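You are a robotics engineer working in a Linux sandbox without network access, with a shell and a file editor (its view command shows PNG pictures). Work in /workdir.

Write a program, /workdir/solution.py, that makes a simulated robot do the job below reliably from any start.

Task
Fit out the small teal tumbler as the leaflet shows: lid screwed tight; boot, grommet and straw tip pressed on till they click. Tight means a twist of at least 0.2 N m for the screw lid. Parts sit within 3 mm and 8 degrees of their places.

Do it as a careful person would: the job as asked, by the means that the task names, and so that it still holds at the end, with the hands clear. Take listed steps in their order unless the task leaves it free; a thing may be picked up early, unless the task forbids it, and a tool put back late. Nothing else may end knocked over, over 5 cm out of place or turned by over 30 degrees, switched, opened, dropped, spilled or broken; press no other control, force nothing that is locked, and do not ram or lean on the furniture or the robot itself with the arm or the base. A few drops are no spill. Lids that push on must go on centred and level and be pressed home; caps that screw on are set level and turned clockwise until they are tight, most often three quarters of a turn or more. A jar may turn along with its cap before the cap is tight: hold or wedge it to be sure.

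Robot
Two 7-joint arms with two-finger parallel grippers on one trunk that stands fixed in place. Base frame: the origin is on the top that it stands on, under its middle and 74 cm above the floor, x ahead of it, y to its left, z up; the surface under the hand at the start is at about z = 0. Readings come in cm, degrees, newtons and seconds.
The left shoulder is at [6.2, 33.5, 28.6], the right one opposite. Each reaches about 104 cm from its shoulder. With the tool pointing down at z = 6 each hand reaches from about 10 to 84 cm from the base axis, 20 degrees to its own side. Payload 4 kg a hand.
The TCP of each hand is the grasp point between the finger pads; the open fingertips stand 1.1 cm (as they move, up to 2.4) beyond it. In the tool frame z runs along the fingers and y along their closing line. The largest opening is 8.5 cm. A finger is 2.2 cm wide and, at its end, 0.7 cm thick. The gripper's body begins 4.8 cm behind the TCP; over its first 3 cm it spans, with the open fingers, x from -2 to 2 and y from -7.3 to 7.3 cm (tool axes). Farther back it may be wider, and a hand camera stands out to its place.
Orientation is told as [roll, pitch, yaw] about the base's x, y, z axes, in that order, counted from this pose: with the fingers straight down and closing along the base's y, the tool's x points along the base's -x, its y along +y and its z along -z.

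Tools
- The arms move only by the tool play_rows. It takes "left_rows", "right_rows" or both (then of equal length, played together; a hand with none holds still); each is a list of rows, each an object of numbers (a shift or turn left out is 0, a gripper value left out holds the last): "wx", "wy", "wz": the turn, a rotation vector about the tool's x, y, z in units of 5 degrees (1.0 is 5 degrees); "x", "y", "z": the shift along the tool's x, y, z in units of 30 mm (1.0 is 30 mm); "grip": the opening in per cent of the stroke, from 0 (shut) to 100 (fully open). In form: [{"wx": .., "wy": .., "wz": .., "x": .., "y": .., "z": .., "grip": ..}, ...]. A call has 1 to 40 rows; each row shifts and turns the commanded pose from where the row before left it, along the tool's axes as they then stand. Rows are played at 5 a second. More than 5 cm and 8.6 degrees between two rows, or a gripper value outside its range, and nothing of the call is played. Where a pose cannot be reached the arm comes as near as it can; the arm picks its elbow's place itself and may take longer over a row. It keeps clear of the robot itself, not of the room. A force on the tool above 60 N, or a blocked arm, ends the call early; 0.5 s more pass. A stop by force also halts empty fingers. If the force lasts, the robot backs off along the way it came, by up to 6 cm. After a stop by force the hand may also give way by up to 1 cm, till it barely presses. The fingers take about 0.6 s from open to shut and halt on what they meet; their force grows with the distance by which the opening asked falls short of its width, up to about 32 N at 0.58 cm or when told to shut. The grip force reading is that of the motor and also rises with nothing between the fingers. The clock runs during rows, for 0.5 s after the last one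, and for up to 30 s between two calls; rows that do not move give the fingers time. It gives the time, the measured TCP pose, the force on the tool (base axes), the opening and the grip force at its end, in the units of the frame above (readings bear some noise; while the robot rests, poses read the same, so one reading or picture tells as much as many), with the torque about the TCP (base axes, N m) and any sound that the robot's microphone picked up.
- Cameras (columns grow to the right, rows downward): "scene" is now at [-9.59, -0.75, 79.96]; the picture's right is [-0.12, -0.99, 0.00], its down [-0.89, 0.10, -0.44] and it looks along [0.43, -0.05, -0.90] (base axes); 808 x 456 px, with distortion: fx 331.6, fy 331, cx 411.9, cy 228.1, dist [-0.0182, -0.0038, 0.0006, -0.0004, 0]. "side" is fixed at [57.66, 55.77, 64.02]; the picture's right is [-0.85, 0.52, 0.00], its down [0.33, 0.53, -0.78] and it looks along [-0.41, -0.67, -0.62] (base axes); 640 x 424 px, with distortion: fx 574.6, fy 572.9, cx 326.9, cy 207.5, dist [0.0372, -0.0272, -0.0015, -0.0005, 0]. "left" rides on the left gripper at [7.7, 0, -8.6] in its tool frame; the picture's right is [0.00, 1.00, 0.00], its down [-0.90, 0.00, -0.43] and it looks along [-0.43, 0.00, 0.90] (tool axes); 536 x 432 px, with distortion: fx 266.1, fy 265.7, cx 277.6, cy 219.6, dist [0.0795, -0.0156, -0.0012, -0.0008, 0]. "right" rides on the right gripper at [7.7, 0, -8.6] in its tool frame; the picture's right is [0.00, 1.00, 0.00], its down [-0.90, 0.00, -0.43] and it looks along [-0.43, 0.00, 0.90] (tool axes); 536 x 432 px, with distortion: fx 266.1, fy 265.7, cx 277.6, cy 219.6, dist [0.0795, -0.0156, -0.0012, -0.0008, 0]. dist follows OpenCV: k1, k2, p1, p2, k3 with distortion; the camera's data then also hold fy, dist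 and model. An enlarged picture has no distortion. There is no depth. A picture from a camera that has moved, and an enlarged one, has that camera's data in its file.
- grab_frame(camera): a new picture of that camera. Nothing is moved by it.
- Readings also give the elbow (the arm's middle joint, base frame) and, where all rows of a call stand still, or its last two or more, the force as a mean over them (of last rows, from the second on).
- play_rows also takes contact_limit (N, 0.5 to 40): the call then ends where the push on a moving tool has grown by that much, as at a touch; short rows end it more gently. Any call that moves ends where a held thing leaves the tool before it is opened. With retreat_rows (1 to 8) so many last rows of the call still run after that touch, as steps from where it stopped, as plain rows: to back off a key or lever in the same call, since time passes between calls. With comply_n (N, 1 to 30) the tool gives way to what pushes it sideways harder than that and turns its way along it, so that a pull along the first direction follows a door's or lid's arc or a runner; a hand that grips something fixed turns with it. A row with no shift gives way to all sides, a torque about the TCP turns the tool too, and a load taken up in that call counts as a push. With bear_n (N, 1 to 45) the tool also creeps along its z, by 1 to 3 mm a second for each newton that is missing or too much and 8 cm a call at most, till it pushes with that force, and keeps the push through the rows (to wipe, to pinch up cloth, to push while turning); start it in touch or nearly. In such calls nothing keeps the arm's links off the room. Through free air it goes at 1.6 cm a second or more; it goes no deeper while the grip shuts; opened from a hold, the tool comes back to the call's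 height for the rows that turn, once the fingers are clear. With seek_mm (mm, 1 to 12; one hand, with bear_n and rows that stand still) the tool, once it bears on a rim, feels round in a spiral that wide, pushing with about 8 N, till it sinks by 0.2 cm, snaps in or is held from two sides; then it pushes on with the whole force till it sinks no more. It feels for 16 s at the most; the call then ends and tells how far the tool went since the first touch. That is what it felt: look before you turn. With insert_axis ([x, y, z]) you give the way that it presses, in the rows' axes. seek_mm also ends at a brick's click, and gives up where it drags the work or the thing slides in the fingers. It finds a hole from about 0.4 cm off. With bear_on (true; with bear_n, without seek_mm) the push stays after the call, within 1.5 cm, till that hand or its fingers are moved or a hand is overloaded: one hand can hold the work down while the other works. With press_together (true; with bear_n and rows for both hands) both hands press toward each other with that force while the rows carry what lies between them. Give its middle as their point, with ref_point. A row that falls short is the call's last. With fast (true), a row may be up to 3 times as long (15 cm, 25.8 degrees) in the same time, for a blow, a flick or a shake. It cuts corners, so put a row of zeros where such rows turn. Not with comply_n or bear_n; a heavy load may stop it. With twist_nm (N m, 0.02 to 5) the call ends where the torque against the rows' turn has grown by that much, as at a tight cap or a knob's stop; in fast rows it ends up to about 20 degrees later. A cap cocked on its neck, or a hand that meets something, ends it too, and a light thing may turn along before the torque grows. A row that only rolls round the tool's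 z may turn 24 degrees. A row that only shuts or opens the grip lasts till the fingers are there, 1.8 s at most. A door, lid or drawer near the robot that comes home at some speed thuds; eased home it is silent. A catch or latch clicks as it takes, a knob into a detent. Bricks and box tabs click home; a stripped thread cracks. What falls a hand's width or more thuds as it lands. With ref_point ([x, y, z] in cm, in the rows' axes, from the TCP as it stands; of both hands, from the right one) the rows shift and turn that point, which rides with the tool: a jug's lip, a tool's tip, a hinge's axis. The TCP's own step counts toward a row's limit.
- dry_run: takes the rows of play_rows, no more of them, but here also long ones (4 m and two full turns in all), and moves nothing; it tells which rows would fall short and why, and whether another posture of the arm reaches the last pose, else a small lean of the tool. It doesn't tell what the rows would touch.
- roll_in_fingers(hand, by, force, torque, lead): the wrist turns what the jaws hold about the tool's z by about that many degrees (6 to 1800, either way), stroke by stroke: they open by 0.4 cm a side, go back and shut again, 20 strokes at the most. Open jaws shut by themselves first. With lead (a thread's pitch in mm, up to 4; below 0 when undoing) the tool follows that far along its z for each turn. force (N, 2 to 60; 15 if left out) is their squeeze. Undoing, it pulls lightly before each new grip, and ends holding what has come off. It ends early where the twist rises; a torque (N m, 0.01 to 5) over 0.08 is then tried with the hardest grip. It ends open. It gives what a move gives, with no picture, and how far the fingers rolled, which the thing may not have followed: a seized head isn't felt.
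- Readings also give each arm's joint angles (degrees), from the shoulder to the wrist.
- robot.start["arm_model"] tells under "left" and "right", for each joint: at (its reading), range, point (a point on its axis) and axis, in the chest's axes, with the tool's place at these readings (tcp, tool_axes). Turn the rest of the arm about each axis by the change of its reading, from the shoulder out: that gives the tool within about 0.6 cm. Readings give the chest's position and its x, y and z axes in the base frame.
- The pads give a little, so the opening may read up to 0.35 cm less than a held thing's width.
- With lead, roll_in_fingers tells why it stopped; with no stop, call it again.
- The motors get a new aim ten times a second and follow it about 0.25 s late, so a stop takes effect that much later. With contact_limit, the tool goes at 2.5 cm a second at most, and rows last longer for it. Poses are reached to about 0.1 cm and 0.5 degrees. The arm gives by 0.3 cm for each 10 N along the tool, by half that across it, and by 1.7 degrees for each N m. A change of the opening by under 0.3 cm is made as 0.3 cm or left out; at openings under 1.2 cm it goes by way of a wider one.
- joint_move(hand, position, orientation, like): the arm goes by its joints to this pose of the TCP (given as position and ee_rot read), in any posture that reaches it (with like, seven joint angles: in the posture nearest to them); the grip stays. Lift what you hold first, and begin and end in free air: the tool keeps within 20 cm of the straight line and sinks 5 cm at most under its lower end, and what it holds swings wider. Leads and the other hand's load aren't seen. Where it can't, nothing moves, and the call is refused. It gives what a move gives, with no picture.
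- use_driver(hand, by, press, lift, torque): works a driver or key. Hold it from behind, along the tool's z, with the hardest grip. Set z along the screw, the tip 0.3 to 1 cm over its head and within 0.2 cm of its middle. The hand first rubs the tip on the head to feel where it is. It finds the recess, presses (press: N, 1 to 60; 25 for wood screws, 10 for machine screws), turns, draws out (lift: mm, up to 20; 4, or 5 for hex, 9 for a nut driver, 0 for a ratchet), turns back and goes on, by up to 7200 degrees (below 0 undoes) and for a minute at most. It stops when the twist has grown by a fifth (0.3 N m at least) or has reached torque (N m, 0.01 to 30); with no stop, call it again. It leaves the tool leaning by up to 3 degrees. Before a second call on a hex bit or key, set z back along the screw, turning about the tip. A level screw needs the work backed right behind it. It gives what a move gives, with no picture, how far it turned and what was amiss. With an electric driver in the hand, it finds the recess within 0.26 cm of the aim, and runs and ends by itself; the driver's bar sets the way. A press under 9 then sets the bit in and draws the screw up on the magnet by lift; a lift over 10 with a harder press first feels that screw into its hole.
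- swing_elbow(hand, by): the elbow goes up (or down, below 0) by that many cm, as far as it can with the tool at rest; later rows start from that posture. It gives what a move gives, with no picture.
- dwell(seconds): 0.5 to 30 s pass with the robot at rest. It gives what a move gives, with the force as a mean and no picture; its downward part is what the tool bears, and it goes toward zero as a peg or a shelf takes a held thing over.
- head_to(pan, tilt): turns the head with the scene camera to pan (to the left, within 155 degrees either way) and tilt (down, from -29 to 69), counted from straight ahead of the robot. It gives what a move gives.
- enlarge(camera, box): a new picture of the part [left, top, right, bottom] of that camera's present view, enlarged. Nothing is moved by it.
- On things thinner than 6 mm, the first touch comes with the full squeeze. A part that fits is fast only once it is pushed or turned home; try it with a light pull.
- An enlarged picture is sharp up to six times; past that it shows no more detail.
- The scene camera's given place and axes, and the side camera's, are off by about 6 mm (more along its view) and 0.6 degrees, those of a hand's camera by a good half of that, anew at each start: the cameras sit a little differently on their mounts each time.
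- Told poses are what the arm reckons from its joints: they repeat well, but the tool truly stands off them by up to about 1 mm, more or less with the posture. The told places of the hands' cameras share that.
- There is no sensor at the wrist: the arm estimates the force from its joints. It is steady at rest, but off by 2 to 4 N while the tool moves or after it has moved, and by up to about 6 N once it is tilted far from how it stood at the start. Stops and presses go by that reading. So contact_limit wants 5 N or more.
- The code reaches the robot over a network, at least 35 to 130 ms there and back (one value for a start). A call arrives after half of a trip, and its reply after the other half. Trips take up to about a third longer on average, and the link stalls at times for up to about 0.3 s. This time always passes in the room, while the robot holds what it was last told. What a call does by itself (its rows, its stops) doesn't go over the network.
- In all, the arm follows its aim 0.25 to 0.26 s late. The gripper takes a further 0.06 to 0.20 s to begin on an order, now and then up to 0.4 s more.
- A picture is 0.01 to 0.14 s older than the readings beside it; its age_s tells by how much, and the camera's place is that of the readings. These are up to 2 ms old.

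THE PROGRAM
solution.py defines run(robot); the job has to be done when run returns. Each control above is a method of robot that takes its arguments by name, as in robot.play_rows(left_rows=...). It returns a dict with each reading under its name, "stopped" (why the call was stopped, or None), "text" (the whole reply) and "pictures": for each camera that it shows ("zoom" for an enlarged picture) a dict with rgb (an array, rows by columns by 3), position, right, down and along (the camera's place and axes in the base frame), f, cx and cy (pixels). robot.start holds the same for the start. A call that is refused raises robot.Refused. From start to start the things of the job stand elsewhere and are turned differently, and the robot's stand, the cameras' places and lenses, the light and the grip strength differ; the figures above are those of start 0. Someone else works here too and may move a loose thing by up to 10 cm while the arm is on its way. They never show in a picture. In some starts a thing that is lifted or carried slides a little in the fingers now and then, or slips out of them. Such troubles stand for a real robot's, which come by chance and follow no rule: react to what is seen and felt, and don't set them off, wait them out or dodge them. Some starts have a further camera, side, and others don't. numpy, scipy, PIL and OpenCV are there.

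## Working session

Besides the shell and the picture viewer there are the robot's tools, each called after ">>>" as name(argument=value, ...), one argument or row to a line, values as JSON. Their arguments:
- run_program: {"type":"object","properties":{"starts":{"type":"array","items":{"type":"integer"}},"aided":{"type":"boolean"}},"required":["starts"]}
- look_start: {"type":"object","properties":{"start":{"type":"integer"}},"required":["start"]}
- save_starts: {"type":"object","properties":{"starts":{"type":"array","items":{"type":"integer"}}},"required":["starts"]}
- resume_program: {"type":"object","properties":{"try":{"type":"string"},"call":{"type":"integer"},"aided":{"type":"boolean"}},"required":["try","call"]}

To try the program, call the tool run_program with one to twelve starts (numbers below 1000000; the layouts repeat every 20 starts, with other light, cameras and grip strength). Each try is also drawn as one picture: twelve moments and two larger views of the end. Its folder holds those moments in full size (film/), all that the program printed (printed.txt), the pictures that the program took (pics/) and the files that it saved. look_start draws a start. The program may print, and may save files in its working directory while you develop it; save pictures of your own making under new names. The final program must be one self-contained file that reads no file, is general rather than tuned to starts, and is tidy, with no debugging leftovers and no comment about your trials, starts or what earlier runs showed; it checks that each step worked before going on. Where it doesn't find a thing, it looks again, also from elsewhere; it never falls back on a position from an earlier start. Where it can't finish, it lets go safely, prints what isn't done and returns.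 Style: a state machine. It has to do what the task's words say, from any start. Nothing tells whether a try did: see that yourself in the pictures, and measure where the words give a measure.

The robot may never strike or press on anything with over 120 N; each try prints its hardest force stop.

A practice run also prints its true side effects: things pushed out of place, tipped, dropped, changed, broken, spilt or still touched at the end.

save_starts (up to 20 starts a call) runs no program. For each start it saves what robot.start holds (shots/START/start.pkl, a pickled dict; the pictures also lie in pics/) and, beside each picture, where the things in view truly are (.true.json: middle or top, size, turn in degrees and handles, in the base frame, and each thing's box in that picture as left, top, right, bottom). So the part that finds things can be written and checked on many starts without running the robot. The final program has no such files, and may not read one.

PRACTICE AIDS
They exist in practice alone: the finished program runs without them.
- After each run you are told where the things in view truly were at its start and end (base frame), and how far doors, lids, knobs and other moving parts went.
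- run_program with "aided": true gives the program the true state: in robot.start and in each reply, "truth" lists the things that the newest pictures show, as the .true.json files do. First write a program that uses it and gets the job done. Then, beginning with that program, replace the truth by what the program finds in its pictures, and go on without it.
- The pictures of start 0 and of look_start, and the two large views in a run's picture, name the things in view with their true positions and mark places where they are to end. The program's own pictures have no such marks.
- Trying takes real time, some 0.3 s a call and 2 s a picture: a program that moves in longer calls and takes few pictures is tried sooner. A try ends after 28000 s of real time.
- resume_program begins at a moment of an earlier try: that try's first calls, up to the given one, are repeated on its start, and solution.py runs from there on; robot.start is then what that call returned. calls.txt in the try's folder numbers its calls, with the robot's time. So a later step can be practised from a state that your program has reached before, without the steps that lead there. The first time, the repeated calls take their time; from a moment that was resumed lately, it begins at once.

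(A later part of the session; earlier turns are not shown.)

>>> run_program(
  starts=[10004,23011,35552,47113,58234,69975,120036,250417,386918,514259,777780,900002],
)

```text
start 10004: the program ran to its end; ended at 1030 s after 589 calls; force stops 0; side effects: none; picture: runs/090_start10004/film.png
truly, at the start (base frame, cm): silicone boot middle [24.0, -10.6, 1.3], turned -70.0 degrees; ring handle middle [23.5, 5.2, 5.9], turned -87.0 degrees; seal ring middle [23.5, 15.1, 2.9], turned -87.0 degrees; drinking straw middle [34.9, -33.8, 9.1], turned -85.0 degrees; daisy topper middle [23.6, -30.3, 3.2], turned -85.0 degrees; small teal tumbler middle [32.6, 11.7, 4.6], turned -78.0 degrees; screw lid middle [31.8, -19.7, 2.4], turned 68.0 degrees; straw grommet middle [25.7, -19.9, 0.8], turned -159.0 degrees; straw tip middle [24.0, -35.8, 3.9], turned -85.0 degrees; tumbler leaflet middle [53.2, -10.1, 13.3], turned -91.0 degrees; lid parts board middle [29.6, -29.8, 1.7], turned -85.0 degrees; cup parts board middle [29.3, 9.1, 4.6], turned -87.0 degrees; mica tub middle [61.5, -72.0, 3.5], turned -74.0 degrees
truly, at the end (base frame, cm): silicone boot middle [24.2, -11.0, 1.3], turned -118.0 degrees; ring handle middle [22.7, -11.2, 8.4], turned -169.0 degrees; seal ring middle [24.2, -11.0, 12.9], turned -164.0 degrees; drinking straw middle [24.2, -10.9, 10.1], turned -53.0 degrees; daisy topper middle [24.2, -11.0, 15.3], turned -109.0 degrees; small teal tumbler middle [24.2, -11.0, 6.8], turned 176.0 degrees; screw lid middle [24.2, -11.0, 12.8], turned -144.0 degrees; straw grommet middle [24.2, -11.0, 14.0], turned 66.0 degrees; straw tip middle [24.2, -11.0, 19.3], turned -90.0 degrees
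grommet: the left hand fell short: stopped in row 5 (left hand): the force on the tool changed by as much as was asked; the commanded pose now lies on the row's line, as far along as the tool got
grommet: no hand can take it where it lies
grommet: no hand can get at it
grommet: no hand can take it where it lies
grommet: no hand can get at it
grommet: the left hand fell short: stopped in row 6 (left hand): the force on the tool changed by as much as was asked; the commanded pose now lies on the row's line, as far along as the tool got
grommet: no hand can take it where it lies
grommet: no hand can get at it
grommet: no hand can take it where it lies
grommet: no hand can get at it
The tumbler is fitted out.

start 23011: the program ran to its end; ended at 884 s after 563 calls; force stops 0; side effects: none; picture: runs/090_start23011/film.png
truly, at the start (base frame, cm): silicone boot middle [23.2, -6.4, 1.3], turned -63.0 degrees; ring handle middle [24.9, 8.0, 5.9], turned -79.0 degrees; seal ring middle [23.6, 17.8, 2.9], turned -79.0 degrees; drinking straw middle [30.2, -31.5, 9.1], turned -100.0 degrees; daisy topper middle [20.1, -25.3, 3.2], turned -100.0 degrees; small teal tumbler middle [36.8, 21.1, 4.6], turned -108.0 degrees; screw lid middle [33.9, -19.6, 2.8], turned -175.0 degrees; straw grommet middle [24.1, -15.6, 0.9], turned -32.0 degrees; straw tip middle [19.2, -30.7, 3.9], turned -100.0 degrees; tumbler leaflet middle [56.6, -5.5, 13.3], turned -91.0 degrees; cup parts board middle [30.2, 12.7, 4.6], turned -79.0 degrees; lid parts board middle [26.1, -26.3, 1.7], turned -100.0 degrees; mica tub middle [61.5, -67.0, 3.5], turned -74.0 degrees
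truly, at the end (base frame, cm): silicone boot middle [30.2, -3.7, 1.3], turned -130.0 degrees; ring handle middle [28.7, -4.0, 8.4], turned -171.0 degrees; seal ring middle [30.2, -3.7, 12.9], turned -84.0 degrees; drinking straw middle [30.2, -3.7, 10.1], turned -90.0 degrees; daisy topper middle [30.2, -3.7, 15.3], turned -169.0 degrees; small teal tumbler middle [30.2, -3.7, 6.8], turned -130.0 degrees; screw lid middle [30.2, -3.7, 12.8], turned 91.0 degrees; straw grommet middle [30.2, -3.7, 14.0], turned 121.0 degrees; straw tip middle [30.2, -3.7, 19.3], turned -85.0 degrees
daisy: the tumbler is not where it was
daisy: no petal points along the handle
daisy: no petal points along the handle
The tumbler is fitted out.

start 35552: the program ran to its end; ended at 708 s after 431 calls; force stops 0; side effects: none; picture: runs/090_start35552/film.png
truly, at the start (base frame, cm): silicone boot middle [24.6, -0.7, 1.3], turned -91.0 degrees; ring handle middle [27.2, 12.4, 5.9], turned -65.0 degrees; seal ring middle [23.4, 21.6, 2.9], turned -65.0 degrees; drinking straw middle [29.2, -25.1, 9.1], turned -116.0 degrees; daisy topper middle [21.3, -16.2, 3.2], turned -116.0 degrees; small teal tumbler middle [35.5, 13.7, 4.6], turned -55.0 degrees; screw lid middle [35.2, -19.8, 2.8], turned -122.0 degrees; straw grommet middle [31.1, -9.8, 0.9], turned 31.0 degrees; straw tip middle [18.8, -21.1, 3.9], turned -116.0 degrees; tumbler leaflet middle [56.8, -0.9, 13.3], turned -91.0 degrees; lid parts board middle [26.7, -18.8, 1.7], turned -116.0 degrees; cup parts board middle [31.1, 18.3, 4.6], turned -65.0 degrees; mica tub middle [61.5, -62.0, 3.5], turned -74.0 degrees
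truly, at the end (base frame, cm): silicone boot middle [24.8, -1.1, 1.3], turned -136.0 degrees; ring handle middle [23.3, -1.6, 8.4], turned -162.0 degrees; seal ring middle [24.8, -1.2, 12.9], turned -62.0 degrees; drinking straw middle [24.8, -1.1, 10.1], turned -73.0 degrees; daisy topper middle [24.8, -1.2, 15.3], turned -102.0 degrees; small teal tumbler middle [24.8, -1.1, 6.8], turned -162.0 degrees; screw lid middle [24.8, -1.1, 12.8], turned 121.0 degrees; straw grommet middle [24.8, -1.1, 14.0], turned 96.0 degrees; straw tip middle [24.8, -1.2, 19.4], turned -80.0 degrees
The tumbler is fitted out.

start 47113: the program ran to its end; ended at 783 s after 481 calls; force stops 0; side effects: none; picture: runs/090_start47113/film.png
truly, at the start (base frame, cm): silicone boot middle [23.0, -0.5, 1.3], turned -86.0 degrees; ring handle middle [25.4, 15.1, 5.9], turned -98.0 degrees; seal ring middle [27.3, 24.8, 2.9], turned -98.0 degrees; drinking straw middle [29.9, -26.0, 9.1], turned -106.0 degrees; daisy topper middle [20.6, -18.6, 3.2], turned -106.0 degrees; small teal tumbler middle [34.5, 16.4, 4.6], turned 143.0 degrees; screw lid middle [35.3, -20.6, 2.8], turned 114.0 degrees; straw grommet middle [22.1, -13.4, 2.0], turned -106.0 degrees; straw tip middle [19.1, -23.9, 3.9], turned -106.0 degrees; tumbler leaflet middle [55.6, 1.3, 13.3], turned -89.0 degrees; mica tub middle [61.5, -62.0, 3.5], turned -74.0 degrees; lid parts board middle [26.4, -20.3, 1.7], turned -106.0 degrees; cup parts board middle [31.9, 17.9, 4.6], turned -98.0 degrees
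truly, at the end (base frame, cm): silicone boot middle [23.4, -0.5, 1.3], turned -131.0 degrees; ring handle middle [22.0, -1.0, 8.4], turned -161.0 degrees; seal ring middle [23.4, -0.6, 12.9], turned -94.0 degrees; drinking straw middle [23.4, -0.5, 10.1], turned 16.0 degrees; daisy topper middle [23.4, -0.6, 15.3], turned -101.0 degrees; small teal tumbler middle [23.4, -0.5, 6.8], turned 135.0 degrees; screw lid middle [23.4, -0.5, 12.8], turned 42.0 degrees; straw grommet middle [23.4, -0.5, 14.0], turned -96.0 degrees; straw tip middle [23.3, -0.6, 19.4], turned -137.0 degrees
straw: it lies elsewhere
straw: it lies elsewhere
straw: it lies elsewhere
straw: it lies elsewhere
straw: it lies elsewhere
straw: it lies elsewhere
The tumbler is fitted out.

start 58234: the program ran to its end; ended at 749 s after 487 calls; force stops 0; side effects: none; picture: runs/090_start58234/film.png
truly, at the start (base frame, cm): silicone boot middle [17.1, 11.8, 1.3], turned -70.0 degrees; ring handle middle [18.1, 27.8, 5.9], turned -90.0 degrees; seal ring middle [18.6, 37.7, 2.9], turned -90.0 degrees; drinking straw middle [26.0, -14.2, 9.1], turned -106.0 degrees; daisy topper middle [16.7, -6.8, 3.2], turned -106.0 degrees; small teal tumbler middle [31.1, 26.4, 4.6], turned -61.0 degrees; screw lid middle [30.0, -8.8, 2.8], turned -33.0 degrees; straw grommet middle [18.2, -1.5, 2.0], turned -106.0 degrees; straw tip middle [15.1, -12.1, 3.9], turned -106.0 degrees; tumbler leaflet middle [50.3, 10.4, 13.3], turned -88.0 degrees; cup parts board middle [24.1, 31.4, 4.6], turned -90.0 degrees; lid parts board middle [22.4, -8.5, 1.7], turned -106.0 degrees; mica tub middle [57.5, 65.0, 3.5], turned -104.0 degrees
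truly, at the end (base frame, cm): silicone boot middle [17.5, 12.6, 1.3], turned -120.0 degrees; ring handle middle [16.2, 11.9, 8.4], turned -154.0 degrees; seal ring middle [17.6, 12.6, 12.9], turned -80.0 degrees; drinking straw middle [17.5, 12.5, 10.1], turned -65.0 degrees; daisy topper middle [17.5, 12.6, 15.3], turned -153.0 degrees; small teal tumbler middle [17.5, 12.6, 6.8], turned -124.0 degrees; screw lid middle [17.5, 12.6, 12.8], turned -139.0 degrees; straw grommet middle [17.5, 12.6, 14.0], turned -120.0 degrees; straw tip middle [17.5, 12.5, 19.3], turned -63.0 degrees
lid: it has moved
The tumbler is fitted out.

start 69975: the program ran to its end; ended at 794 s after 495 calls; force stops 0; side effects: none; picture: runs/090_start69975/film.png
truly, at the start (base frame, cm): silicone boot middle [23.5, 1.7, 1.3], turned -112.0 degrees; ring handle middle [26.7, 14.2, 5.9], turned -82.0 degrees; seal ring middle [25.8, 24.1, 2.9], turned -82.0 degrees; drinking straw middle [33.8, -23.5, 9.1], turned -94.0 degrees; daisy topper middle [23.2, -18.2, 3.2], turned -94.0 degrees; small teal tumbler middle [36.2, 19.7, 4.6], turned 91.0 degrees; screw lid middle [36.2, -11.9, 2.8], turned 176.0 degrees; straw grommet middle [22.9, -5.7, 0.8], turned 177.0 degrees; straw tip middle [22.8, -23.7, 3.9], turned -94.0 degrees; tumbler leaflet middle [56.0, -0.6, 13.3], turned -89.0 degrees; cup parts board middle [32.2, 18.7, 4.6], turned -82.0 degrees; lid parts board middle [29.1, -18.7, 1.7], turned -94.0 degrees; mica tub middle [61.5, -62.0, 3.5], turned -75.0 degrees
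truly, at the end (base frame, cm): silicone boot middle [32.7, 2.2, 1.3], turned -129.0 degrees; ring handle middle [31.3, 1.9, 8.4], turned -171.0 degrees; seal ring middle [32.7, 2.2, 12.9], turned -117.0 degrees; drinking straw middle [32.7, 2.2, 10.1], turned -19.0 degrees; daisy topper middle [32.7, 2.1, 15.3], turned -110.0 degrees; small teal tumbler middle [32.7, 2.2, 6.8], turned -170.0 degrees; screw lid middle [32.7, 2.2, 12.8], turned 21.0 degrees; straw grommet middle [32.7, 2.2, 14.0], turned -51.0 degrees; straw tip middle [32.8, 2.2, 19.4], turned -33.0 degrees
The tumbler is fitted out.

start 120036: the program ran to its end; ended at 641 s after 420 calls; force stops 0; side effects: none; picture: runs/090_start120036/film.png
truly, at the start (base frame, cm): silicone boot middle [25.0, -3.6, 1.3], turned -81.0 degrees; ring handle middle [22.5, 20.0, 5.9], turned -117.0 degrees; seal ring middle [27.4, 28.6, 2.9], turned -117.0 degrees; drinking straw middle [33.2, -23.3, 9.1], turned -89.0 degrees; daisy topper middle [22.2, -19.0, 3.2], turned -89.0 degrees; small teal tumbler middle [33.3, 14.3, 4.6], turned -22.0 degrees; screw lid middle [34.2, -11.9, 2.8], turned 17.0 degrees; straw grommet middle [22.1, -13.5, 2.0], turned -89.0 degrees; straw tip middle [22.3, -24.5, 3.9], turned -89.0 degrees; tumbler leaflet middle [56.4, -4.3, 13.3], turned -92.0 degrees; mica tub middle [61.5, -62.0, 3.5], turned -74.0 degrees; cup parts board middle [29.5, 20.6, 4.6], turned -117.0 degrees; lid parts board middle [28.2, -18.9, 1.7], turned -89.0 degrees
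truly, at the end (base frame, cm): silicone boot middle [25.2, -3.0, 1.3], turned -130.0 degrees; ring handle middle [23.7, -3.4, 8.4], turned -166.0 degrees; seal ring middle [25.1, -3.0, 12.9], turned 155.0 degrees; drinking straw middle [25.2, -3.0, 10.1], turned -16.0 degrees; daisy topper middle [25.3, -3.1, 15.3], turned -107.0 degrees; small teal tumbler middle [25.2, -3.0, 6.8], turned -2.0 degrees; screw lid middle [25.2, -3.0, 12.8], turned -75.0 degrees; straw grommet middle [25.2, -3.0, 14.0], turned -136.0 degrees; straw tip middle [25.2, -3.0, 19.3], turned -71.0 degrees
The tumbler is fitted out.

start 250417: the program ran to its end; ended at 693 s after 440 calls; force stops 0; side effects: none; picture: runs/090_start250417/film.png
truly, at the start (base frame, cm): silicone boot middle [29.3, -2.1, 1.3], turned -122.0 degrees; ring handle middle [27.8, 13.0, 5.9], turned -82.0 degrees; seal ring middle [26.9, 22.9, 2.9], turned -82.0 degrees; drinking straw middle [40.0, -23.5, 9.1], turned -82.0 degrees; daisy topper middle [28.5, -20.6, 3.2], turned -82.0 degrees; small teal tumbler middle [42.6, 11.1, 4.6], turned 29.0 degrees; screw lid middle [35.3, -24.4, 2.8], turned -87.0 degrees; straw grommet middle [27.7, -15.1, 2.0], turned -82.0 degrees; straw tip middle [29.3, -26.0, 3.9], turned -82.0 degrees; tumbler leaflet middle [61.9, 1.8, 13.3], turned -90.0 degrees; cup parts board middle [33.3, 17.5, 4.6], turned -82.0 degrees; lid parts board middle [34.4, -19.7, 1.7], turned -82.0 degrees; mica tub middle [66.5, -62.0, 3.5], turned -74.0 degrees
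truly, at the end (base frame, cm): silicone boot middle [29.7, -1.9, 1.3], turned -173.0 degrees; ring handle middle [28.3, -2.1, 8.4], turned -171.0 degrees; seal ring middle [29.8, -1.8, 12.9], turned -102.0 degrees; drinking straw middle [29.7, -1.9, 10.1], turned -84.0 degrees; daisy topper middle [29.7, -1.9, 15.3], turned -50.0 degrees; small teal tumbler middle [29.7, -1.9, 6.8], turned -153.0 degrees; screw lid middle [29.7, -1.9, 12.8], turned 133.0 degrees; straw grommet middle [29.7, -1.9, 14.0], turned -98.0 degrees; straw tip middle [29.7, -1.9, 19.3], turned -125.0 degrees
The tumbler is fitted out.

start 386918: the program ran to its end; ended at 668 s after 420 calls; force stops 0; side effects: none; picture: runs/090_start386918/film.png
truly, at the start (base frame, cm): silicone boot middle [30.8, -1.5, 1.3], turned -94.0 degrees; ring handle middle [31.5, 11.0, 5.9], turned -86.0 degrees; seal ring middle [31.3, 20.9, 2.9], turned -86.0 degrees; drinking straw middle [35.6, -28.8, 9.1], turned -105.0 degrees; daisy topper middle [26.2, -21.6, 3.2], turned -105.0 degrees; small teal tumbler middle [41.3, 12.0, 4.6], turned -70.0 degrees; screw lid middle [34.7, -17.6, 2.8], turned 107.0 degrees; straw grommet middle [27.7, -16.3, 2.0], turned -105.0 degrees; straw tip middle [24.7, -26.9, 3.9], turned -105.0 degrees; cup parts board middle [37.2, 15.1, 4.6], turned -86.0 degrees; tumbler leaflet middle [60.8, -6.3, 13.3], turned -91.0 degrees; lid parts board middle [32.0, -23.2, 1.7], turned -105.0 degrees; mica tub middle [66.5, -67.0, 3.5], turned -74.0 degrees
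truly, at the end (base frame, cm): silicone boot middle [31.3, -1.3, 1.3], turned -141.0 degrees; ring handle middle [29.9, -1.6, 8.4], turned -166.0 degrees; seal ring middle [31.3, -1.3, 12.9], turned -163.0 degrees; drinking straw middle [31.3, -1.2, 10.1], turned -91.0 degrees; daisy topper middle [31.3, -1.3, 15.3], turned -105.0 degrees; small teal tumbler middle [31.3, -1.3, 6.8], turned -166.0 degrees; screw lid middle [31.3, -1.3, 12.8], turned -28.0 degrees; straw grommet middle [31.3, -1.3, 14.0], turned -91.0 degrees; straw tip middle [31.3, -1.3, 19.3], turned -89.0 degrees
The tumbler is fitted out.

start 514259: the program ran to its end; ended at 720 s after 444 calls; force stops 0; side effects: none; picture: runs/090_start514259/film.png
truly, at the start (base frame, cm): silicone boot middle [25.6, -1.2, 1.3], turned -61.0 degrees; ring handle middle [21.0, 18.7, 5.9], turned -102.0 degrees; seal ring middle [23.6, 28.3, 2.9], turned -102.0 degrees; drinking straw middle [34.3, -23.5, 9.1], turned -89.0 degrees; daisy topper middle [23.2, -19.2, 3.2], turned -89.0 degrees; small teal tumbler middle [33.9, 14.5, 4.6], turned -57.0 degrees; screw lid middle [31.6, -11.9, 2.8], turned 166.0 degrees; straw grommet middle [23.1, -13.7, 2.0], turned -89.0 degrees; straw tip middle [23.3, -24.7, 3.9], turned -89.0 degrees; tumbler leaflet middle [54.3, 1.4, 13.3], turned -84.0 degrees; lid parts board middle [29.2, -19.1, 1.7], turned -89.0 degrees; cup parts board middle [27.6, 21.1, 4.6], turned -102.0 degrees
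truly, at the end (base frame, cm): silicone boot middle [25.5, -0.9, 1.3], turned -112.0 degrees; ring handle middle [24.0, -1.2, 8.4], turned -169.0 degrees; seal ring middle [25.5, -0.9, 12.9], turned -103.0 degrees; drinking straw middle [25.4, -0.9, 10.1], turned -14.0 degrees; daisy topper middle [25.5, -1.0, 15.3], turned -106.0 degrees; small teal tumbler middle [25.5, -0.9, 6.8], turned -178.0 degrees; screw lid middle [25.5, -0.9, 12.8], turned 74.0 degrees; straw grommet middle [25.5, -0.9, 14.0], turned -74.0 degrees; straw tip middle [25.5, -1.0, 19.4], turned -104.0 degrees
The tumbler is fitted out.

start 777780: the program ran to its end; ended at 665 s after 424 calls; force stops 0; side effects: none; picture: runs/090_start777780/film.png
truly, at the start (base frame, cm): silicone boot middle [21.5, -1.5, 1.3], turned -82.0 degrees; ring handle middle [23.3, 15.6, 5.9], turned -69.0 degrees; seal ring middle [20.2, 25.0, 2.9], turned -69.0 degrees; drinking straw middle [32.9, -24.4, 9.1], turned -108.0 degrees; daisy topper middle [23.8, -16.8, 3.2], turned -108.0 degrees; small teal tumbler middle [35.5, 17.6, 4.6], turned -57.0 degrees; screw lid middle [32.1, -15.8, 2.8], turned -73.0 degrees; straw grommet middle [25.5, -11.6, 2.0], turned -108.0 degrees; straw tip middle [22.1, -22.1, 3.9], turned -108.0 degrees; tumbler leaflet middle [54.3, -0.3, 13.3], turned -91.0 degrees; cup parts board middle [27.6, 21.1, 4.6], turned -69.0 degrees; mica tub middle [61.5, -62.0, 3.5], turned -74.0 degrees; lid parts board middle [29.5, -18.6, 1.7], turned -108.0 degrees
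truly, at the end (base frame, cm): silicone boot middle [21.2, -1.5, 1.3], turned -125.0 degrees; ring handle middle [19.8, -1.8, 8.4], turned -165.0 degrees; seal ring middle [21.3, -1.5, 12.9], turned -97.0 degrees; drinking straw middle [21.2, -1.6, 10.1], turned -106.0 degrees; daisy topper middle [21.2, -1.5, 15.3], turned -105.0 degrees; small teal tumbler middle [21.2, -1.5, 6.8], turned -165.0 degrees; screw lid middle [21.2, -1.5, 12.8], turned 166.0 degrees; straw grommet middle [21.2, -1.5, 14.0], turned -64.0 degrees; straw tip middle [21.2, -1.6, 19.3], turned -150.0 degrees
The tumbler is fitted out.

start 900002: the program ran to its end; ended at 687 s after 444 calls; force stops 0; side effects: none; picture: runs/090_start900002/film.png
truly, at the start (base frame, cm): silicone boot middle [27.3, -13.4, 1.3], turned -86.0 degrees; ring handle middle [26.4, 9.2, 5.9], turned -98.0 degrees; seal ring middle [28.3, 19.0, 2.9], turned -98.0 degrees; drinking straw middle [39.5, -34.4, 9.1], turned -87.0 degrees; daisy topper middle [28.3, -30.6, 3.2], turned -87.0 degrees; small teal tumbler middle [40.0, 1.9, 4.6], turned -100.0 degrees; screw lid middle [36.7, -21.4, 2.8], turned -123.0 degrees; straw grommet middle [27.9, -25.1, 2.0], turned -87.0 degrees; straw tip middle [28.6, -36.1, 3.9], turned -87.0 degrees; tumbler leaflet middle [59.0, -11.0, 13.3], turned -90.0 degrees; lid parts board middle [34.2, -30.2, 1.7], turned -87.0 degrees; cup parts board middle [32.9, 12.0, 4.6], turned -98.0 degrees
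truly, at the end (base frame, cm): silicone boot middle [27.4, -14.0, 1.3], turned -131.0 degrees; ring handle middle [25.9, -14.3, 8.4], turned -167.0 degrees; seal ring middle [27.3, -13.9, 12.9], turned -160.0 degrees; drinking straw middle [27.4, -13.9, 10.1], turned -23.0 degrees; daisy topper middle [27.3, -14.0, 15.3], turned -108.0 degrees; small teal tumbler middle [27.4, -14.0, 6.8], turned 161.0 degrees; screw lid middle [27.4, -14.0, 12.8], turned 102.0 degrees; straw grommet middle [27.4, -14.0, 14.0], turned -84.0 degrees; straw tip middle [27.2, -14.0, 19.4], turned -26.0 degrees
The tumbler is fitted out.
```

```bash
cd /workdir && cmp solution.py w/final_088.py && echo same && python3 w/lint.py; wc -l solution.py; ls; ls w | head -100
```

```text
same
unused arg hides eye 253
unused arg outline eye 268
2623 solution.py
__pycache__
build.sh
dev
mont.py
pics
runs
shots
show.sh
solution.py
src
start0
w
a.png
a1.py
a2.py
all.txt
b.png
bias.py
bias2.py
bows.pkl
c0.txt
c1.txt
cal.pkl
cal.py
cal2.py
cal3.py
daisy.py
dm.py
e.py
e1.py
e2.py
e27.py
e28.py
e29.py
e3.py
e30.py
e31.py
e32.py
e33.py
e34.py
e35.py
e4.py
e40.py
e41.py
e42.py
e43.py
e44.py
e45.py
e46.py
e47.py
e5.py
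ed.py
exp.py
f1.py
f2.py
f3.py
f4.py
final_049.py
final_056.py
final_061.py
final_064.py
final_072.py
final_073.py
final_088.py
fm.py
grid.png
hb0.pkl
hb1.pkl
hold_b.py
hold_list.py
holds.pkl
hues.pkl
ins.py
k.py
lay.py
leaf.png
lg.sh
lint.py
m.png
m1.png
o1.txt
o2.txt
others.py
pm.py
r0.txt
r1.txt
r3.py
raw.py
reach.py
reach2.py
s1.py
s2.py
s3.py
s4.py
s5.py
s535.py
slides.py
spots.py
src_before_027
src_before_032
src_before_040
src_before_044
src_before_051
src_before_055
src_before_059
st.py
stat.py
t1.py
t10.py
t11.py
t12.py
t13.py
```

```bash
cd /workdir && sed -n 1,520p solution.py
```

```text
"""Fits out the teal tumbler as its leaflet shows."""
import contextlib
import copy
import enum
import functools
import itertools
import warnings
from types import SimpleNamespace

import cv2
import numpy as np
from numpy.linalg import inv, norm
from scipy.sparse.csgraph import dijkstra
from scipy.spatial import cKDTree
from scipy.spatial.transform import Rotation


class Trouble(Exception):
    """A step went wrong and has to be begun anew."""


SETBACKS = (Trouble, ValueError)        # the latter where a search or a plan has nothing to choose from


# --------------------------------------------------------------------------- geometry
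# A pose is a 4 x 4 matrix, or a stack of them. Lengths are in cm, angles in degrees.

UP = np.array([0., 0., 1.])
HANG = np.diag([-1., 1., -1., 1.])      # the tool, fingers down, at roll = pitch = yaw = 0


def unit(v):
    v = np.asarray(v, float)
    return v / np.maximum(norm(v, axis=-1, keepdims=True), 1e-9)


def shift(x=0., y=0., z=0.):
    x, y, z = np.broadcast_arrays(x, y, z)
    pose = np.tile(np.eye(4), x.shape + (1, 1))
    pose[..., :3, 3] = np.stack([x, y, z], -1)
    return pose


def turn(axis, angle):
    """A turn about 'x', 'y' or 'z'."""
    angle = np.radians(angle)
    i, j = {'x': (1, 2), 'y': (2, 0), 'z': (0, 1)}[axis]
    pose = np.tile(np.eye(4), np.shape(angle) + (1, 1))
    pose[..., i, i] = pose[..., j, j] = np.cos(angle)
    pose[..., j, i] = np.sin(angle)
    pose[..., i, j] = -np.sin(angle)
    return pose


def nudge(step):
    """The pose made of a shift (step[:3]) and a rotation vector in radians (step[3:])."""
    pose = shift(*step[:3])
    pose[:3, :3] = Rotation.from_rotvec(step[3:]).as_matrix()
    return pose


def frame(origin, z, x=(1., 0.01, 0.02)):
    """The pose at origin with this z axis, and its x axis as near to x as can be."""
    z = unit(z)
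    y = unit(np.cross(z, x))
    pose = shift(*origin)
    pose[:3, :3] = np.column_stack([np.cross(y, z), y, z])
    return pose


def carry(pose, points):
    """Points (n x 3) given in the frame of each pose, in the outer frame."""
    return points @ np.swapaxes(pose[..., :3, :3], -1, -2) + pose[..., None, :3, 3]


def pairs(a, b):
    """Every product of a pose of the stack a with a pose of the stack b."""
    return (np.reshape(a, (-1, 1, 4, 4)) @ np.reshape(b, (1, -1, 4, 4))).reshape(-1, 4, 4)


def between(a, b):
    """The angle between two directions."""
    return np.degrees(np.arccos(np.clip(np.sum(unit(a) * unit(b), -1), -1, 1)))


def azimuth(v):
    return np.degrees(np.arctan2(v[..., 1], v[..., 0]))


def wrap(angle, period=360.):
    return (angle + period / 2) % period - period / 2


class Solid:
    """A box, or a cylinder about z, that the arms keep clear of."""

    def __init__(self, pose, half_size, cylinder=False):
        self.pose, self.half, self.cylinder = pose, np.array(half_size, float), cylinder

    def distance(self, points):
        local = np.abs((points - self.pose[:3, 3]) @ self.pose[:3, :3])
        if self.cylinder:
            local = np.stack([np.hypot(local[..., 0], local[..., 1]), local[..., 2]], -1)
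        over = local - self.half
        return norm(np.maximum(over, 0), axis=-1) + np.minimum(over.max(-1), 0)

    def moved(self, pose):
        return Solid(pose @ self.pose, self.half, self.cylinder)


def rod(radius, bottom, top, x=0., y=0.):
    return Solid(shift(x, y, (bottom + top) / 2), (radius, (top - bottom) / 2), cylinder=True)


# --------------------------------------------------------------------------- the arms' build

SIDES = {'left': 1., 'right': -1.}
UPPER_ARM, FOREARM, HAND = 42.08, 31.45, 30.95
JOINT_RANGE = np.array([175., 126., 175., 145., 175., 117., 175.])
JOINT_RESERVE = np.array([25., 15., 25., 8., 25., 12., 25.])
SWINGS = np.arange(-45., 76., 15.)      # of the elbow, outward about the shoulder-wrist line
STROKE = 8.5
PAD_LENGTH, PAD_THICKNESS = 3.75, 0.7


def shoulder(side):
    return np.array([6., 33. * SIDES[side], 28.58])


def forward(side, joints):
    """Elbow, wrist and tool pose for joint angles."""
    s, q = SIDES[side], np.moveaxis(joints, -1, 0)
    upper = shift(*shoulder(side)) @ turn('z', -s * q[0]) @ turn('y', q[1])
    upper = upper @ shift(0, 1.18 * s, UPPER_ARM)
    fore = upper @ turn('z', s * q[2]) @ turn('y', q[3]) @ shift(0, -1.28 * s, FOREARM)
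    tool = fore @ turn('z', s * q[4]) @ turn('y', q[5]) @ turn('z', s * q[6] + 180)
    return upper[..., :3, 3], fore[..., :3, 3], tool @ shift(z=HAND)


def inverse(side, tool, swing):
    """Joint angles, elbow up, for tool poses and swings of the elbow."""
    s, swing = SIDES[side], np.radians(swing)[..., None]
    wrist = tool[..., :3, 3] - HAND * tool[..., :3, 2] - shoulder(side) + 0 * swing
    reach = wrist
    for _ in range(3):
        along = unit(reach)
        length = np.clip(norm(reach, axis=-1, keepdims=True),
                         15., UPPER_ARM + FOREARM - 0.01)
        lift = np.arccos((UPPER_ARM ** 2 + length ** 2 - FOREARM ** 2) / (2 * UPPER_ARM * length))
        up = unit(UP - along * along[..., 2:])
        across = np.cos(swing) * up + np.sin(swing) * s * np.cross(up, along)
        upper = np.cos(lift) * along + np.sin(lift) * across
        q1, q2 = azimuth(upper), between(upper, UP)
        first = turn('z', q1) @ turn('y', q2)
        fore = np.einsum('...ji,...j->...i', first[..., :3, :3], along * length - UPPER_ARM * upper)
        q3, q4 = azimuth(fore), between(fore, UP)
        second = first @ turn('z', q3) @ turn('y', q4)
        reach = wrist - 1.18 * s * first[..., :3, 1] + 1.28 * s * second[..., :3, 1]
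    rest = np.swapaxes(second[..., :3, :3], -1, -2) @ tool[..., :3, :3]
    q5, q6 = azimuth(rest[..., 2]), between(rest[..., 2], UP)
    q7 = np.degrees(np.arctan2(-rest[..., 2, 1], rest[..., 2, 0]))
    return np.stack([-s * q1, q2, s * q3, q4, s * q5, q6, s * q7], -1)


def strain(joints):
    """A cost that grows toward the joints' stops and the singular postures."""
    room = JOINT_RANGE - np.abs(joints)
    cost = np.sum(np.maximum(0, 1 - room / JOINT_RESERVE) ** 2, -1)
    for joint, least in ((1, 25.), (3, 45.), (5, 20.)):
        cost = cost + 2 * np.maximum(0, 1 - joints[..., joint] / least) ** 2
    return np.where((room.min(-1) < 2) | (joints[..., 3] < 15), np.inf, cost)


def fingertip(opening):
    """How far the fingertips stand beyond the TCP."""
    return 1.1 + 5.715 * (np.sqrt(1 - (opening / 11.43 - 0.1) ** 2) - 0.766)


def hand_balls(opening):
    """Balls (x, y, z, radius in the tool frame) that cover the gripper and the wrist."""
    h, e = opening / 2, fingertip(opening)
    finger = [(x, h + 0.35, e - 0.35, 0.36) for x in (-0.75, 0., 0.75)]
    finger += [(x, h + 0.7, e - back, 0.7) for x in (-0.45, 0.45) for back in (1.2, 2.2, 3.2)]
    for x in (-0.7, 0.7):
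        finger += [(x, h + 0.6, e - 5., 1.2), (x, h + 2., e - 4.9, 1.2), (x, 5.9, -7.6, 1.3),
                   (x, h / 2 + 3.9, e / 2 - 6.2, 1.2), (x, 2.3, -7.5, 2.2)]
    body = [(0, 0, -11.5, 4.), (0, 0, -15.5, 4.2), (0, 0, -20, 4.3), (0, 0, -25.5, 4.7),
            (0, 0, -HAND, 5.), (8.3, 0, -11.2, 2.2), (5.3, 0, -13, 1.2), (-4.4, 0, -11.4, 2.4)]
    body += [(6.6, y, -17, 2.3) for y in (-3, 0, 3)]
    return np.array(finger + [(x, -y, z, r) for x, y, z, r in finger] + body)


def link_balls(side, joints):
    """Balls (base frame) that cover the upper arm and the forearm."""
    elbow, wrist, _ = forward(side, joints)
    centres = [shoulder(side) + (elbow - shoulder(side)) * t for t in (0.2, 0.4, 0.6, 0.8, 1.)]
    centres += [elbow + (wrist - elbow) * t for t in (0.2, 0.4, 0.6, 0.8)]
    centres = np.stack(centres, -2)
    return np.concatenate([centres, np.full(centres.shape[:-1] + (1,), 5.3)], -1)


def place_balls(pose, balls):
    centres = carry(pose, balls[:, :3])
    return np.concatenate([centres, np.broadcast_to(balls[:, 3:], centres.shape[:-1] + (1,))], -1)


def gap_to_solids(balls, solids):
    gap = balls[..., 2]
    for solid in solids:
        gap = np.minimum(gap, solid.distance(balls[..., :3]))
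    return np.min(gap - balls[..., 3], -1)


def gap_to_balls(balls, others):
    a, b = balls[..., :3], others[..., :3]
    square = (np.sum(a * a, -1)[..., :, None] + np.sum(b * b, -1)[..., None, :]
              - 2 * a @ np.swapaxes(b, -1, -2))
    gap = np.sqrt(np.maximum(square, 0)) - balls[..., :, None, 3] - others[..., None, :, 3]
    return gap.min((-1, -2))


# --------------------------------------------------------------------------- shapes as a camera sees them
# A body gives its outline from an eye as rows of: point (3), tangent (3), outward normal (3),
# weight. It also tells which points it hides from that eye.

def spin(section, angles):
    """Vectors (r, z) of a section, turned about z."""
    return np.column_stack([section[:, 0] * np.cos(angles), section[:, 0] * np.sin(angles), section[:, 1]])


def share_out(counts):
    """For so many samples on each piece: every sample's piece, and its place (0 to 1) along it."""
    piece = np.repeat(np.arange(len(counts)), counts)
    return piece, (np.arange(len(piece)) % counts[piece] + 0.5) / counts[piece]


class Body:
    pose, back = np.eye(4), np.eye(3)

    def moved(self, pose):
        body = copy.copy(self)
        body.pose = pose @ self.pose
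        body.back = inv(body.pose[:3, :3].T)
        return body

    def local(self, points):
        return (points - self.pose[:3, 3]) @ self.back

    def rows(self, points, tangents, normals, weights):
        turned = self.pose[:3, :3].T
        return np.column_stack([carry(self.pose, points), tangents @ turned, normals @ turned, weights])

    def hides(self, points, eye):
        return np.zeros(len(points), bool)


class Wires(Body):
    """Lines on a body that hides nothing; each is a list of corners."""

    def __init__(self, lines):
        self.starts = np.concatenate([line[:-1] for line in lines], dtype=float)
        self.ways = np.concatenate([np.diff(line, axis=0) for line in lines], dtype=float)

    def sample(self, spacing):
        k, along = share_out((norm(self.ways, axis=1) / spacing).astype(int) + 1)
        return k, self.starts[k] + along[:, None] * self.ways[k], unit(self.ways[k])

    def outline(self, eye, spacing):
        k, points, tangents = self.sample(spacing)
        return self.rows(points, tangents, 0 * points, np.ones(len(k)))


class Block(Wires):
    """A box about the origin."""

    def __init__(self, *half_size):
        self.half = np.array(half_size)
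        axes = np.eye(3)
        self.faces = np.array([(a * axes[k - 1], b * axes[k - 2])
                               for k in range(3) for a in (-1, 1) for b in (-1, 1)])
        super().__init__([[(f + g + end * np.cross(f, g)) * self.half for end in (-1, 1)] for f, g in self.faces])

    def outline(self, eye, spacing):
        k, points, tangents = self.sample(spacing)
        facing = np.einsum('nij,nj->ni', self.faces[k], self.local(eye) - points) > 0
        weights = np.where(facing.all(1), 0.5, 1.)
        return self.rows(points, tangents, unit(self.faces[k].sum(1)), weights)[facing.any(1)]

    def skin(self, spacing):
        """Points spread over the top, a hair above it."""
        x, y = np.meshgrid(*(np.arange(spacing / 2 - half, half, spacing) for half in self.half[:2]))
        return carry(self.pose, np.column_stack([x.ravel(), y.ravel(), np.full(x.size, self.half[2] + 0.02)]))

    def hides(self, points, eye):
        start = self.local(points)
        way = self.local(eye) - start + 1e-9
        near, far = np.sort([(-self.half - start) / way, (self.half - start) / way], 0)
        return np.maximum(near.max(-1), 0) < np.minimum(far.min(-1), 1)


class Lathe(Body):
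    """A body of revolution about z, from the corners (r, z) of its section, anticlockwise."""

    def __init__(self, *corners):
        self.corners = np.array(corners, float)
        self.sides = np.roll(self.corners, -1, 0) - self.corners
        self.lengths = norm(self.sides, axis=1)
        self.normals = unit(self.sides[:, ::-1] * [1, -1])
        self.bends = between(np.roll(self.normals, 1, 0), self.normals)

    def outline(self, eye, spacing):
        eye = self.local(eye)
        return np.concatenate([self._rims(eye, spacing), self._flanks(eye, spacing)])

    def _rims(self, eye, spacing):
        radii = self.corners[:, 0]
        counts = np.clip(2 * np.pi * radii / spacing, 12, 120) * (radii > 0) * (self.bends > 25)
        k, angles = share_out(counts.astype(int))
        angles = 2 * np.pi * angles
        sight = np.column_stack([eye[0] * np.cos(angles) + eye[1] * np.sin(angles), eye[2] + 0 * angles])
        before, after = (np.sum((sight - self.corners[k]) * self.normals[side], 1) > 0 for side in (k - 1, k))
        weights = np.where(before != after, 1., np.minimum(0.6, self.bends[k] / 130))
        tangents = np.column_stack([-np.sin(angles), np.cos(angles), 0 * angles])
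        normals = spin(unit(self.normals[k - 1] + self.normals[k]), angles)
        return self.rows(spin(self.corners[k], angles), tangents, normals, weights)[before | after]

    def _flanks(self, eye, spacing):
        (r, z), (out, up) = self.corners.T, self.normals.T
        cosine = (r - up / np.maximum(out, 0.3) * (eye[2] - z)) / max(np.hypot(*eye[:2]), 1e-6)
        counts = (self.lengths / spacing + 0.5) * (out > 0.3) * (np.abs(cosine) < 1)
        k, along = (np.tile(values, 2) for values in share_out(counts.astype(int)))
        angles = np.arctan2(eye[1], eye[0]) + np.repeat([-1, 1], len(k) // 2) * np.arccos(cosine[k])
        return self.rows(spin(self.corners[k] + along[:, None] * self.sides[k], angles),
                         spin(unit(self.sides[k]), angles), spin(self.normals[k], angles), np.ones(len(k)))

    def skin(self, spacing):
        """Points spread evenly over the surface, a hair above it."""
        k, along = share_out((self.lengths / spacing + 0.8).astype(int))
        rings = self.corners[k] + along[:, None] * self.sides[k] + 0.02 * self.normals[k]
        k, angles = share_out((2 * np.pi * np.abs(rings[:, 0]) / spacing).astype(int))
        return carry(self.pose, spin(rings[k], 2 * np.pi * angles))

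    def hides(self, points, eye):
        start = self.local(points)[:, None]
        way = self.local(eye) - start
        rise = np.where(np.abs(self.sides[:, 1]) < 1e-3, 1e-3, self.sides[:, 1])
        height = (start[..., 2] - self.corners[:, 1]) / rise
        climb = way[..., 2] / rise
        radius, growth = self.corners[:, 0] + height * self.sides[:, 0], climb * self.sides[:, 0]
        a = np.sum(way[..., :2] ** 2, -1) - growth ** 2
        b = np.sum(way[..., :2] * start[..., :2], -1) - radius * growth
        square = b * b - a * (np.sum(start[..., :2] ** 2, -1) - radius ** 2)
        hidden = np.zeros(len(points), bool)
        for sign in (-1, 1):
            t = (sign * np.sqrt(np.abs(square)) - b) / np.where(a == 0, 1e-9, a)
            share = height + t * climb
            hidden |= np.any((square > 0) & (t > 0) & (t < 1) & (share >= 0) & (share <= 1), 1)
        return hidden


def drum(radius, bottom, top):
    return Lathe((0, bottom), (radius, bottom), (radius, top), (0, top))


def tube(radius, *corners):
    return [drum(radius, 0, norm(b - a)).moved(frame(a, b - a))
            for a, b in zip(np.array(corners), np.array(corners[1:]))]


def moved(bodies, pose):
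    return [body.moved(pose) for body in bodies]


def in_sight(points, eye, bodies):
    seen = np.ones(len(points), bool)
    for body in bodies:
        seen[seen] = ~body.hides(points[seen], eye)
    return seen


def pad_edges(opening):
    """The edges of the finger pads that the hand's own camera sees, in the tool frame."""
    half, end, radius = 1.09, fingertip(opening), 0.47
    arc = np.radians([0, 25, 50, 70, 90])
    nose = list(zip(half - radius + radius * np.cos(arc), end - radius + radius * np.sin(arc)))
    root = end - PAD_LENGTH
    face = [(half, root)] + nose + [(-x, z) for x, z in nose[::-1]] + [(-half, root)]
    lines = []
    for side in (-1, 1):
        inner, seam, outer = side * (opening / 2 + np.array([0.01, 0.17, 0.67]))
        lines += [[(x, inner, z) for x, z in face],
                  [(half, seam, root), (half, seam, end - radius)],
                  [(half, outer, root), (half, outer, end - radius)],
                  [(half, seam, root), (half, outer, root)],
                  [(nose[1][0], y, nose[1][1]) for y in (inner, outer)]]
    return Wires(lines)


def finger_blocks(opening):
    """Boxes that hide about as much as the fingers do, in the tool frame."""
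    links = ((0.33, 1.87, (1.1, 0.33, 1.87)), (0.95, 2.8, (0.8, 0.35, 2.2)), (1.6, 6.5, (1.9, 1.5, 2.7)))
    return [Block(*half).moved(shift(0, side * (opening / 2 + out), fingertip(opening) - back))
            for side in (-1, 1) for out, back, half in links]


# --------------------------------------------------------------------------- seeing

BINS = 12       # of the edges' directions
HUES = {'purple': (43., 45., 0.06), 'teal': (148., 36., 0.15), 'pink': (0., 36., 0.12),     # hue, its play, and ...
        'yellow': (-80., 36., 0.15), 'wood': (-58., 36., 0.08)}                             # ... the least saturation


def tints(rgb):
    """The chroma (as complex numbers) and the brightness of a picture, on a log scale."""
    r, g, b = np.moveaxis(np.log(cv2.GaussianBlur(np.asarray(rgb, np.float32), (0, 0), 1.) + 12), -1, 0)
    return (r - g) / 1.414 + 1j * (2 * b - r - g) / 2.449, (r + g + b) / 3


def colour_cast(rgb):
    """The chroma of grey in a picture that shows mostly the table."""
    chroma, light = tints(rgb)
    chroma = chroma[light > np.percentile(light, 40)]
    return np.median(chroma.real) + 1j * np.median(chroma.imag)


def sector(normals):
    """The bins of edges with these normals."""
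    return np.round(azimuth(normals) / 180 * BINS).astype(int) % BINS


def told_camera(picture):
    camera = shift(*picture['position'])
    camera[:3, :3] = np.column_stack([picture[axis] for axis in ('right', 'down', 'along')])
    return camera


class View:
    """An enlarged picture with its camera's pose, its edges and its colours."""

    def __init__(self, picture, camera, cast=0., screens=()):
        self.rgb = np.asarray(picture['rgb'], np.float32)
        self.camera = camera
        self.focal, self.middle = picture['f'], np.array([picture['cx'], picture['cy']])
        self.size = np.array(self.rgb.shape[1::-1])
        self.screens = list(screens)        # bodies that stand in the way
        chroma, light = tints(self.rgb)
        self.chroma, self.light = chroma - cast, light - np.percentile(light, 80)
        self._find_edges()

    @property
    def eye(self):
        return self.camera[:3, 3]

    def _find_edges(self):
        smooth = cv2.GaussianBlur(np.log(self.rgb + 40), (0, 0), 1.2)
        gx, gy = (cv2.Sobel(smooth, -1, dx, 1 - dx) / 8 for dx in (1, 0))
        xx, yy, xy = (cv2.GaussianBlur((a * b).mean(2), (0, 0), 0.7)
                      for a, b in ((gx, gx), (gy, gy), (gx, gy)))
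        strength = np.sqrt((xx + yy + np.hypot(xx - yy, 2 * xy)) / 2)
        angle = np.arctan2(2 * xy, xx - yy) / 2
        v, u = np.indices(angle.shape, np.float32)
        before, after = (cv2.remap(strength, u + k * np.cos(angle), v + k * np.sin(angle),
                                   cv2.INTER_LINEAR, borderMode=cv2.BORDER_REPLICATE) for k in (-1, 1))
        crest = (strength >= before) & (strength > after)
        crest &= strength > max(3.2 * np.median(strength), 0.005)
        _, label, stats, _ = cv2.connectedComponentsWithStats(crest.astype(np.uint8))
        crest &= stats[label, cv2.CC_STAT_AREA] >= 10
        crest[:2, :2] = True
        offset = ((before - after) / np.minimum(before - 2 * strength + after, -1e-9) / 2)[crest].clip(-1, 1)
        across = np.column_stack([np.cos(angle[crest]), np.sin(angle[crest])])
        self.edge_pixels = np.column_stack([u[crest], v[crest]]) + offset[:, None] * across
        self.edge_tree = cKDTree(self._keys(self.edge_pixels, across))
        blank = np.ones((BINS,) + crest.shape, np.uint8)
        blank[:, crest] = np.abs(wrap(angle[crest] / np.pi * BINS - np.arange(BINS)[:, None], BINS)) > 1.1
        self.edge_distance = np.stack([cv2.distanceTransform(layer, cv2.DIST_L2, 3) for layer in blank])

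    @staticmethod
    def _keys(pixels, across):
        double = 2 * np.arctan2(across[:, 1], across[:, 0])
        return np.column_stack([pixels, 4 * np.cos(double), 4 * np.sin(double)])

    def project(self, points):
        local = (points - self.eye) @ self.camera[:3, :3]
        return self.middle + self.focal * local[..., :2] / np.maximum(local[..., 2:], 1e-3)

    def rays(self, pixels):
        slopes = (np.asarray(pixels, float) - self.middle) / self.focal
        return np.concatenate([slopes, np.ones_like(slopes[..., :1])], -1) @ self.camera[:3, :3].T

    def at_height(self, pixels, z):
        rays = self.rays(pixels)
        return self.eye + rays * (z - self.eye[2]) / rays[..., 2:]

    def scale(self, point):
        """Pixels for each cm at that point."""
        return self.focal / max((point - self.eye) @ self.camera[:3, 2], 1.)

    def inside(self, pixels):
        return np.all((pixels > 3) & (pixels < self.size - 4), -1)

    def likeness(self, colour):
        """How much each pixel looks like that colour, from 0 to 1."""
        if colour == 'dark':
            return np.clip(-self.light / 0.3, 0, 1)
        if colour == 'white':
            return np.clip(self.light / 0.3 + 2.4, 0, 1) * np.clip(3 - np.abs(self.chroma) / 0.06, 0, 1)
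        hue, play, least = HUES[colour]
        chroma = self.chroma * np.exp(-1j * np.radians(hue))
        return np.clip((chroma.real - np.abs(chroma.imag) / np.tan(np.radians(play))) / least, 0, 1)

    def outline(self, bodies, spacing):
        """The edges that the bodies turn to the camera: points, pixels, the pixels' normals, weights."""
        rows = np.concatenate([body.outline(self.eye, spacing) for body in bodies])
        rows = rows[in_sight(rows[:, :3] + 0.02 * rows[:, 6:9], self.eye, bodies)]
        pixels = self.project(rows[:, :3])
        along = unit(self.project(rows[:, :3] + 0.01 * rows[:, 3:6]) - pixels)
        return rows[:, :3], pixels, along[:, ::-1] * [1, -1], rows[:, 9]

    def shows(self, points, screens):
        seen = self.inside(self.project(points))
```

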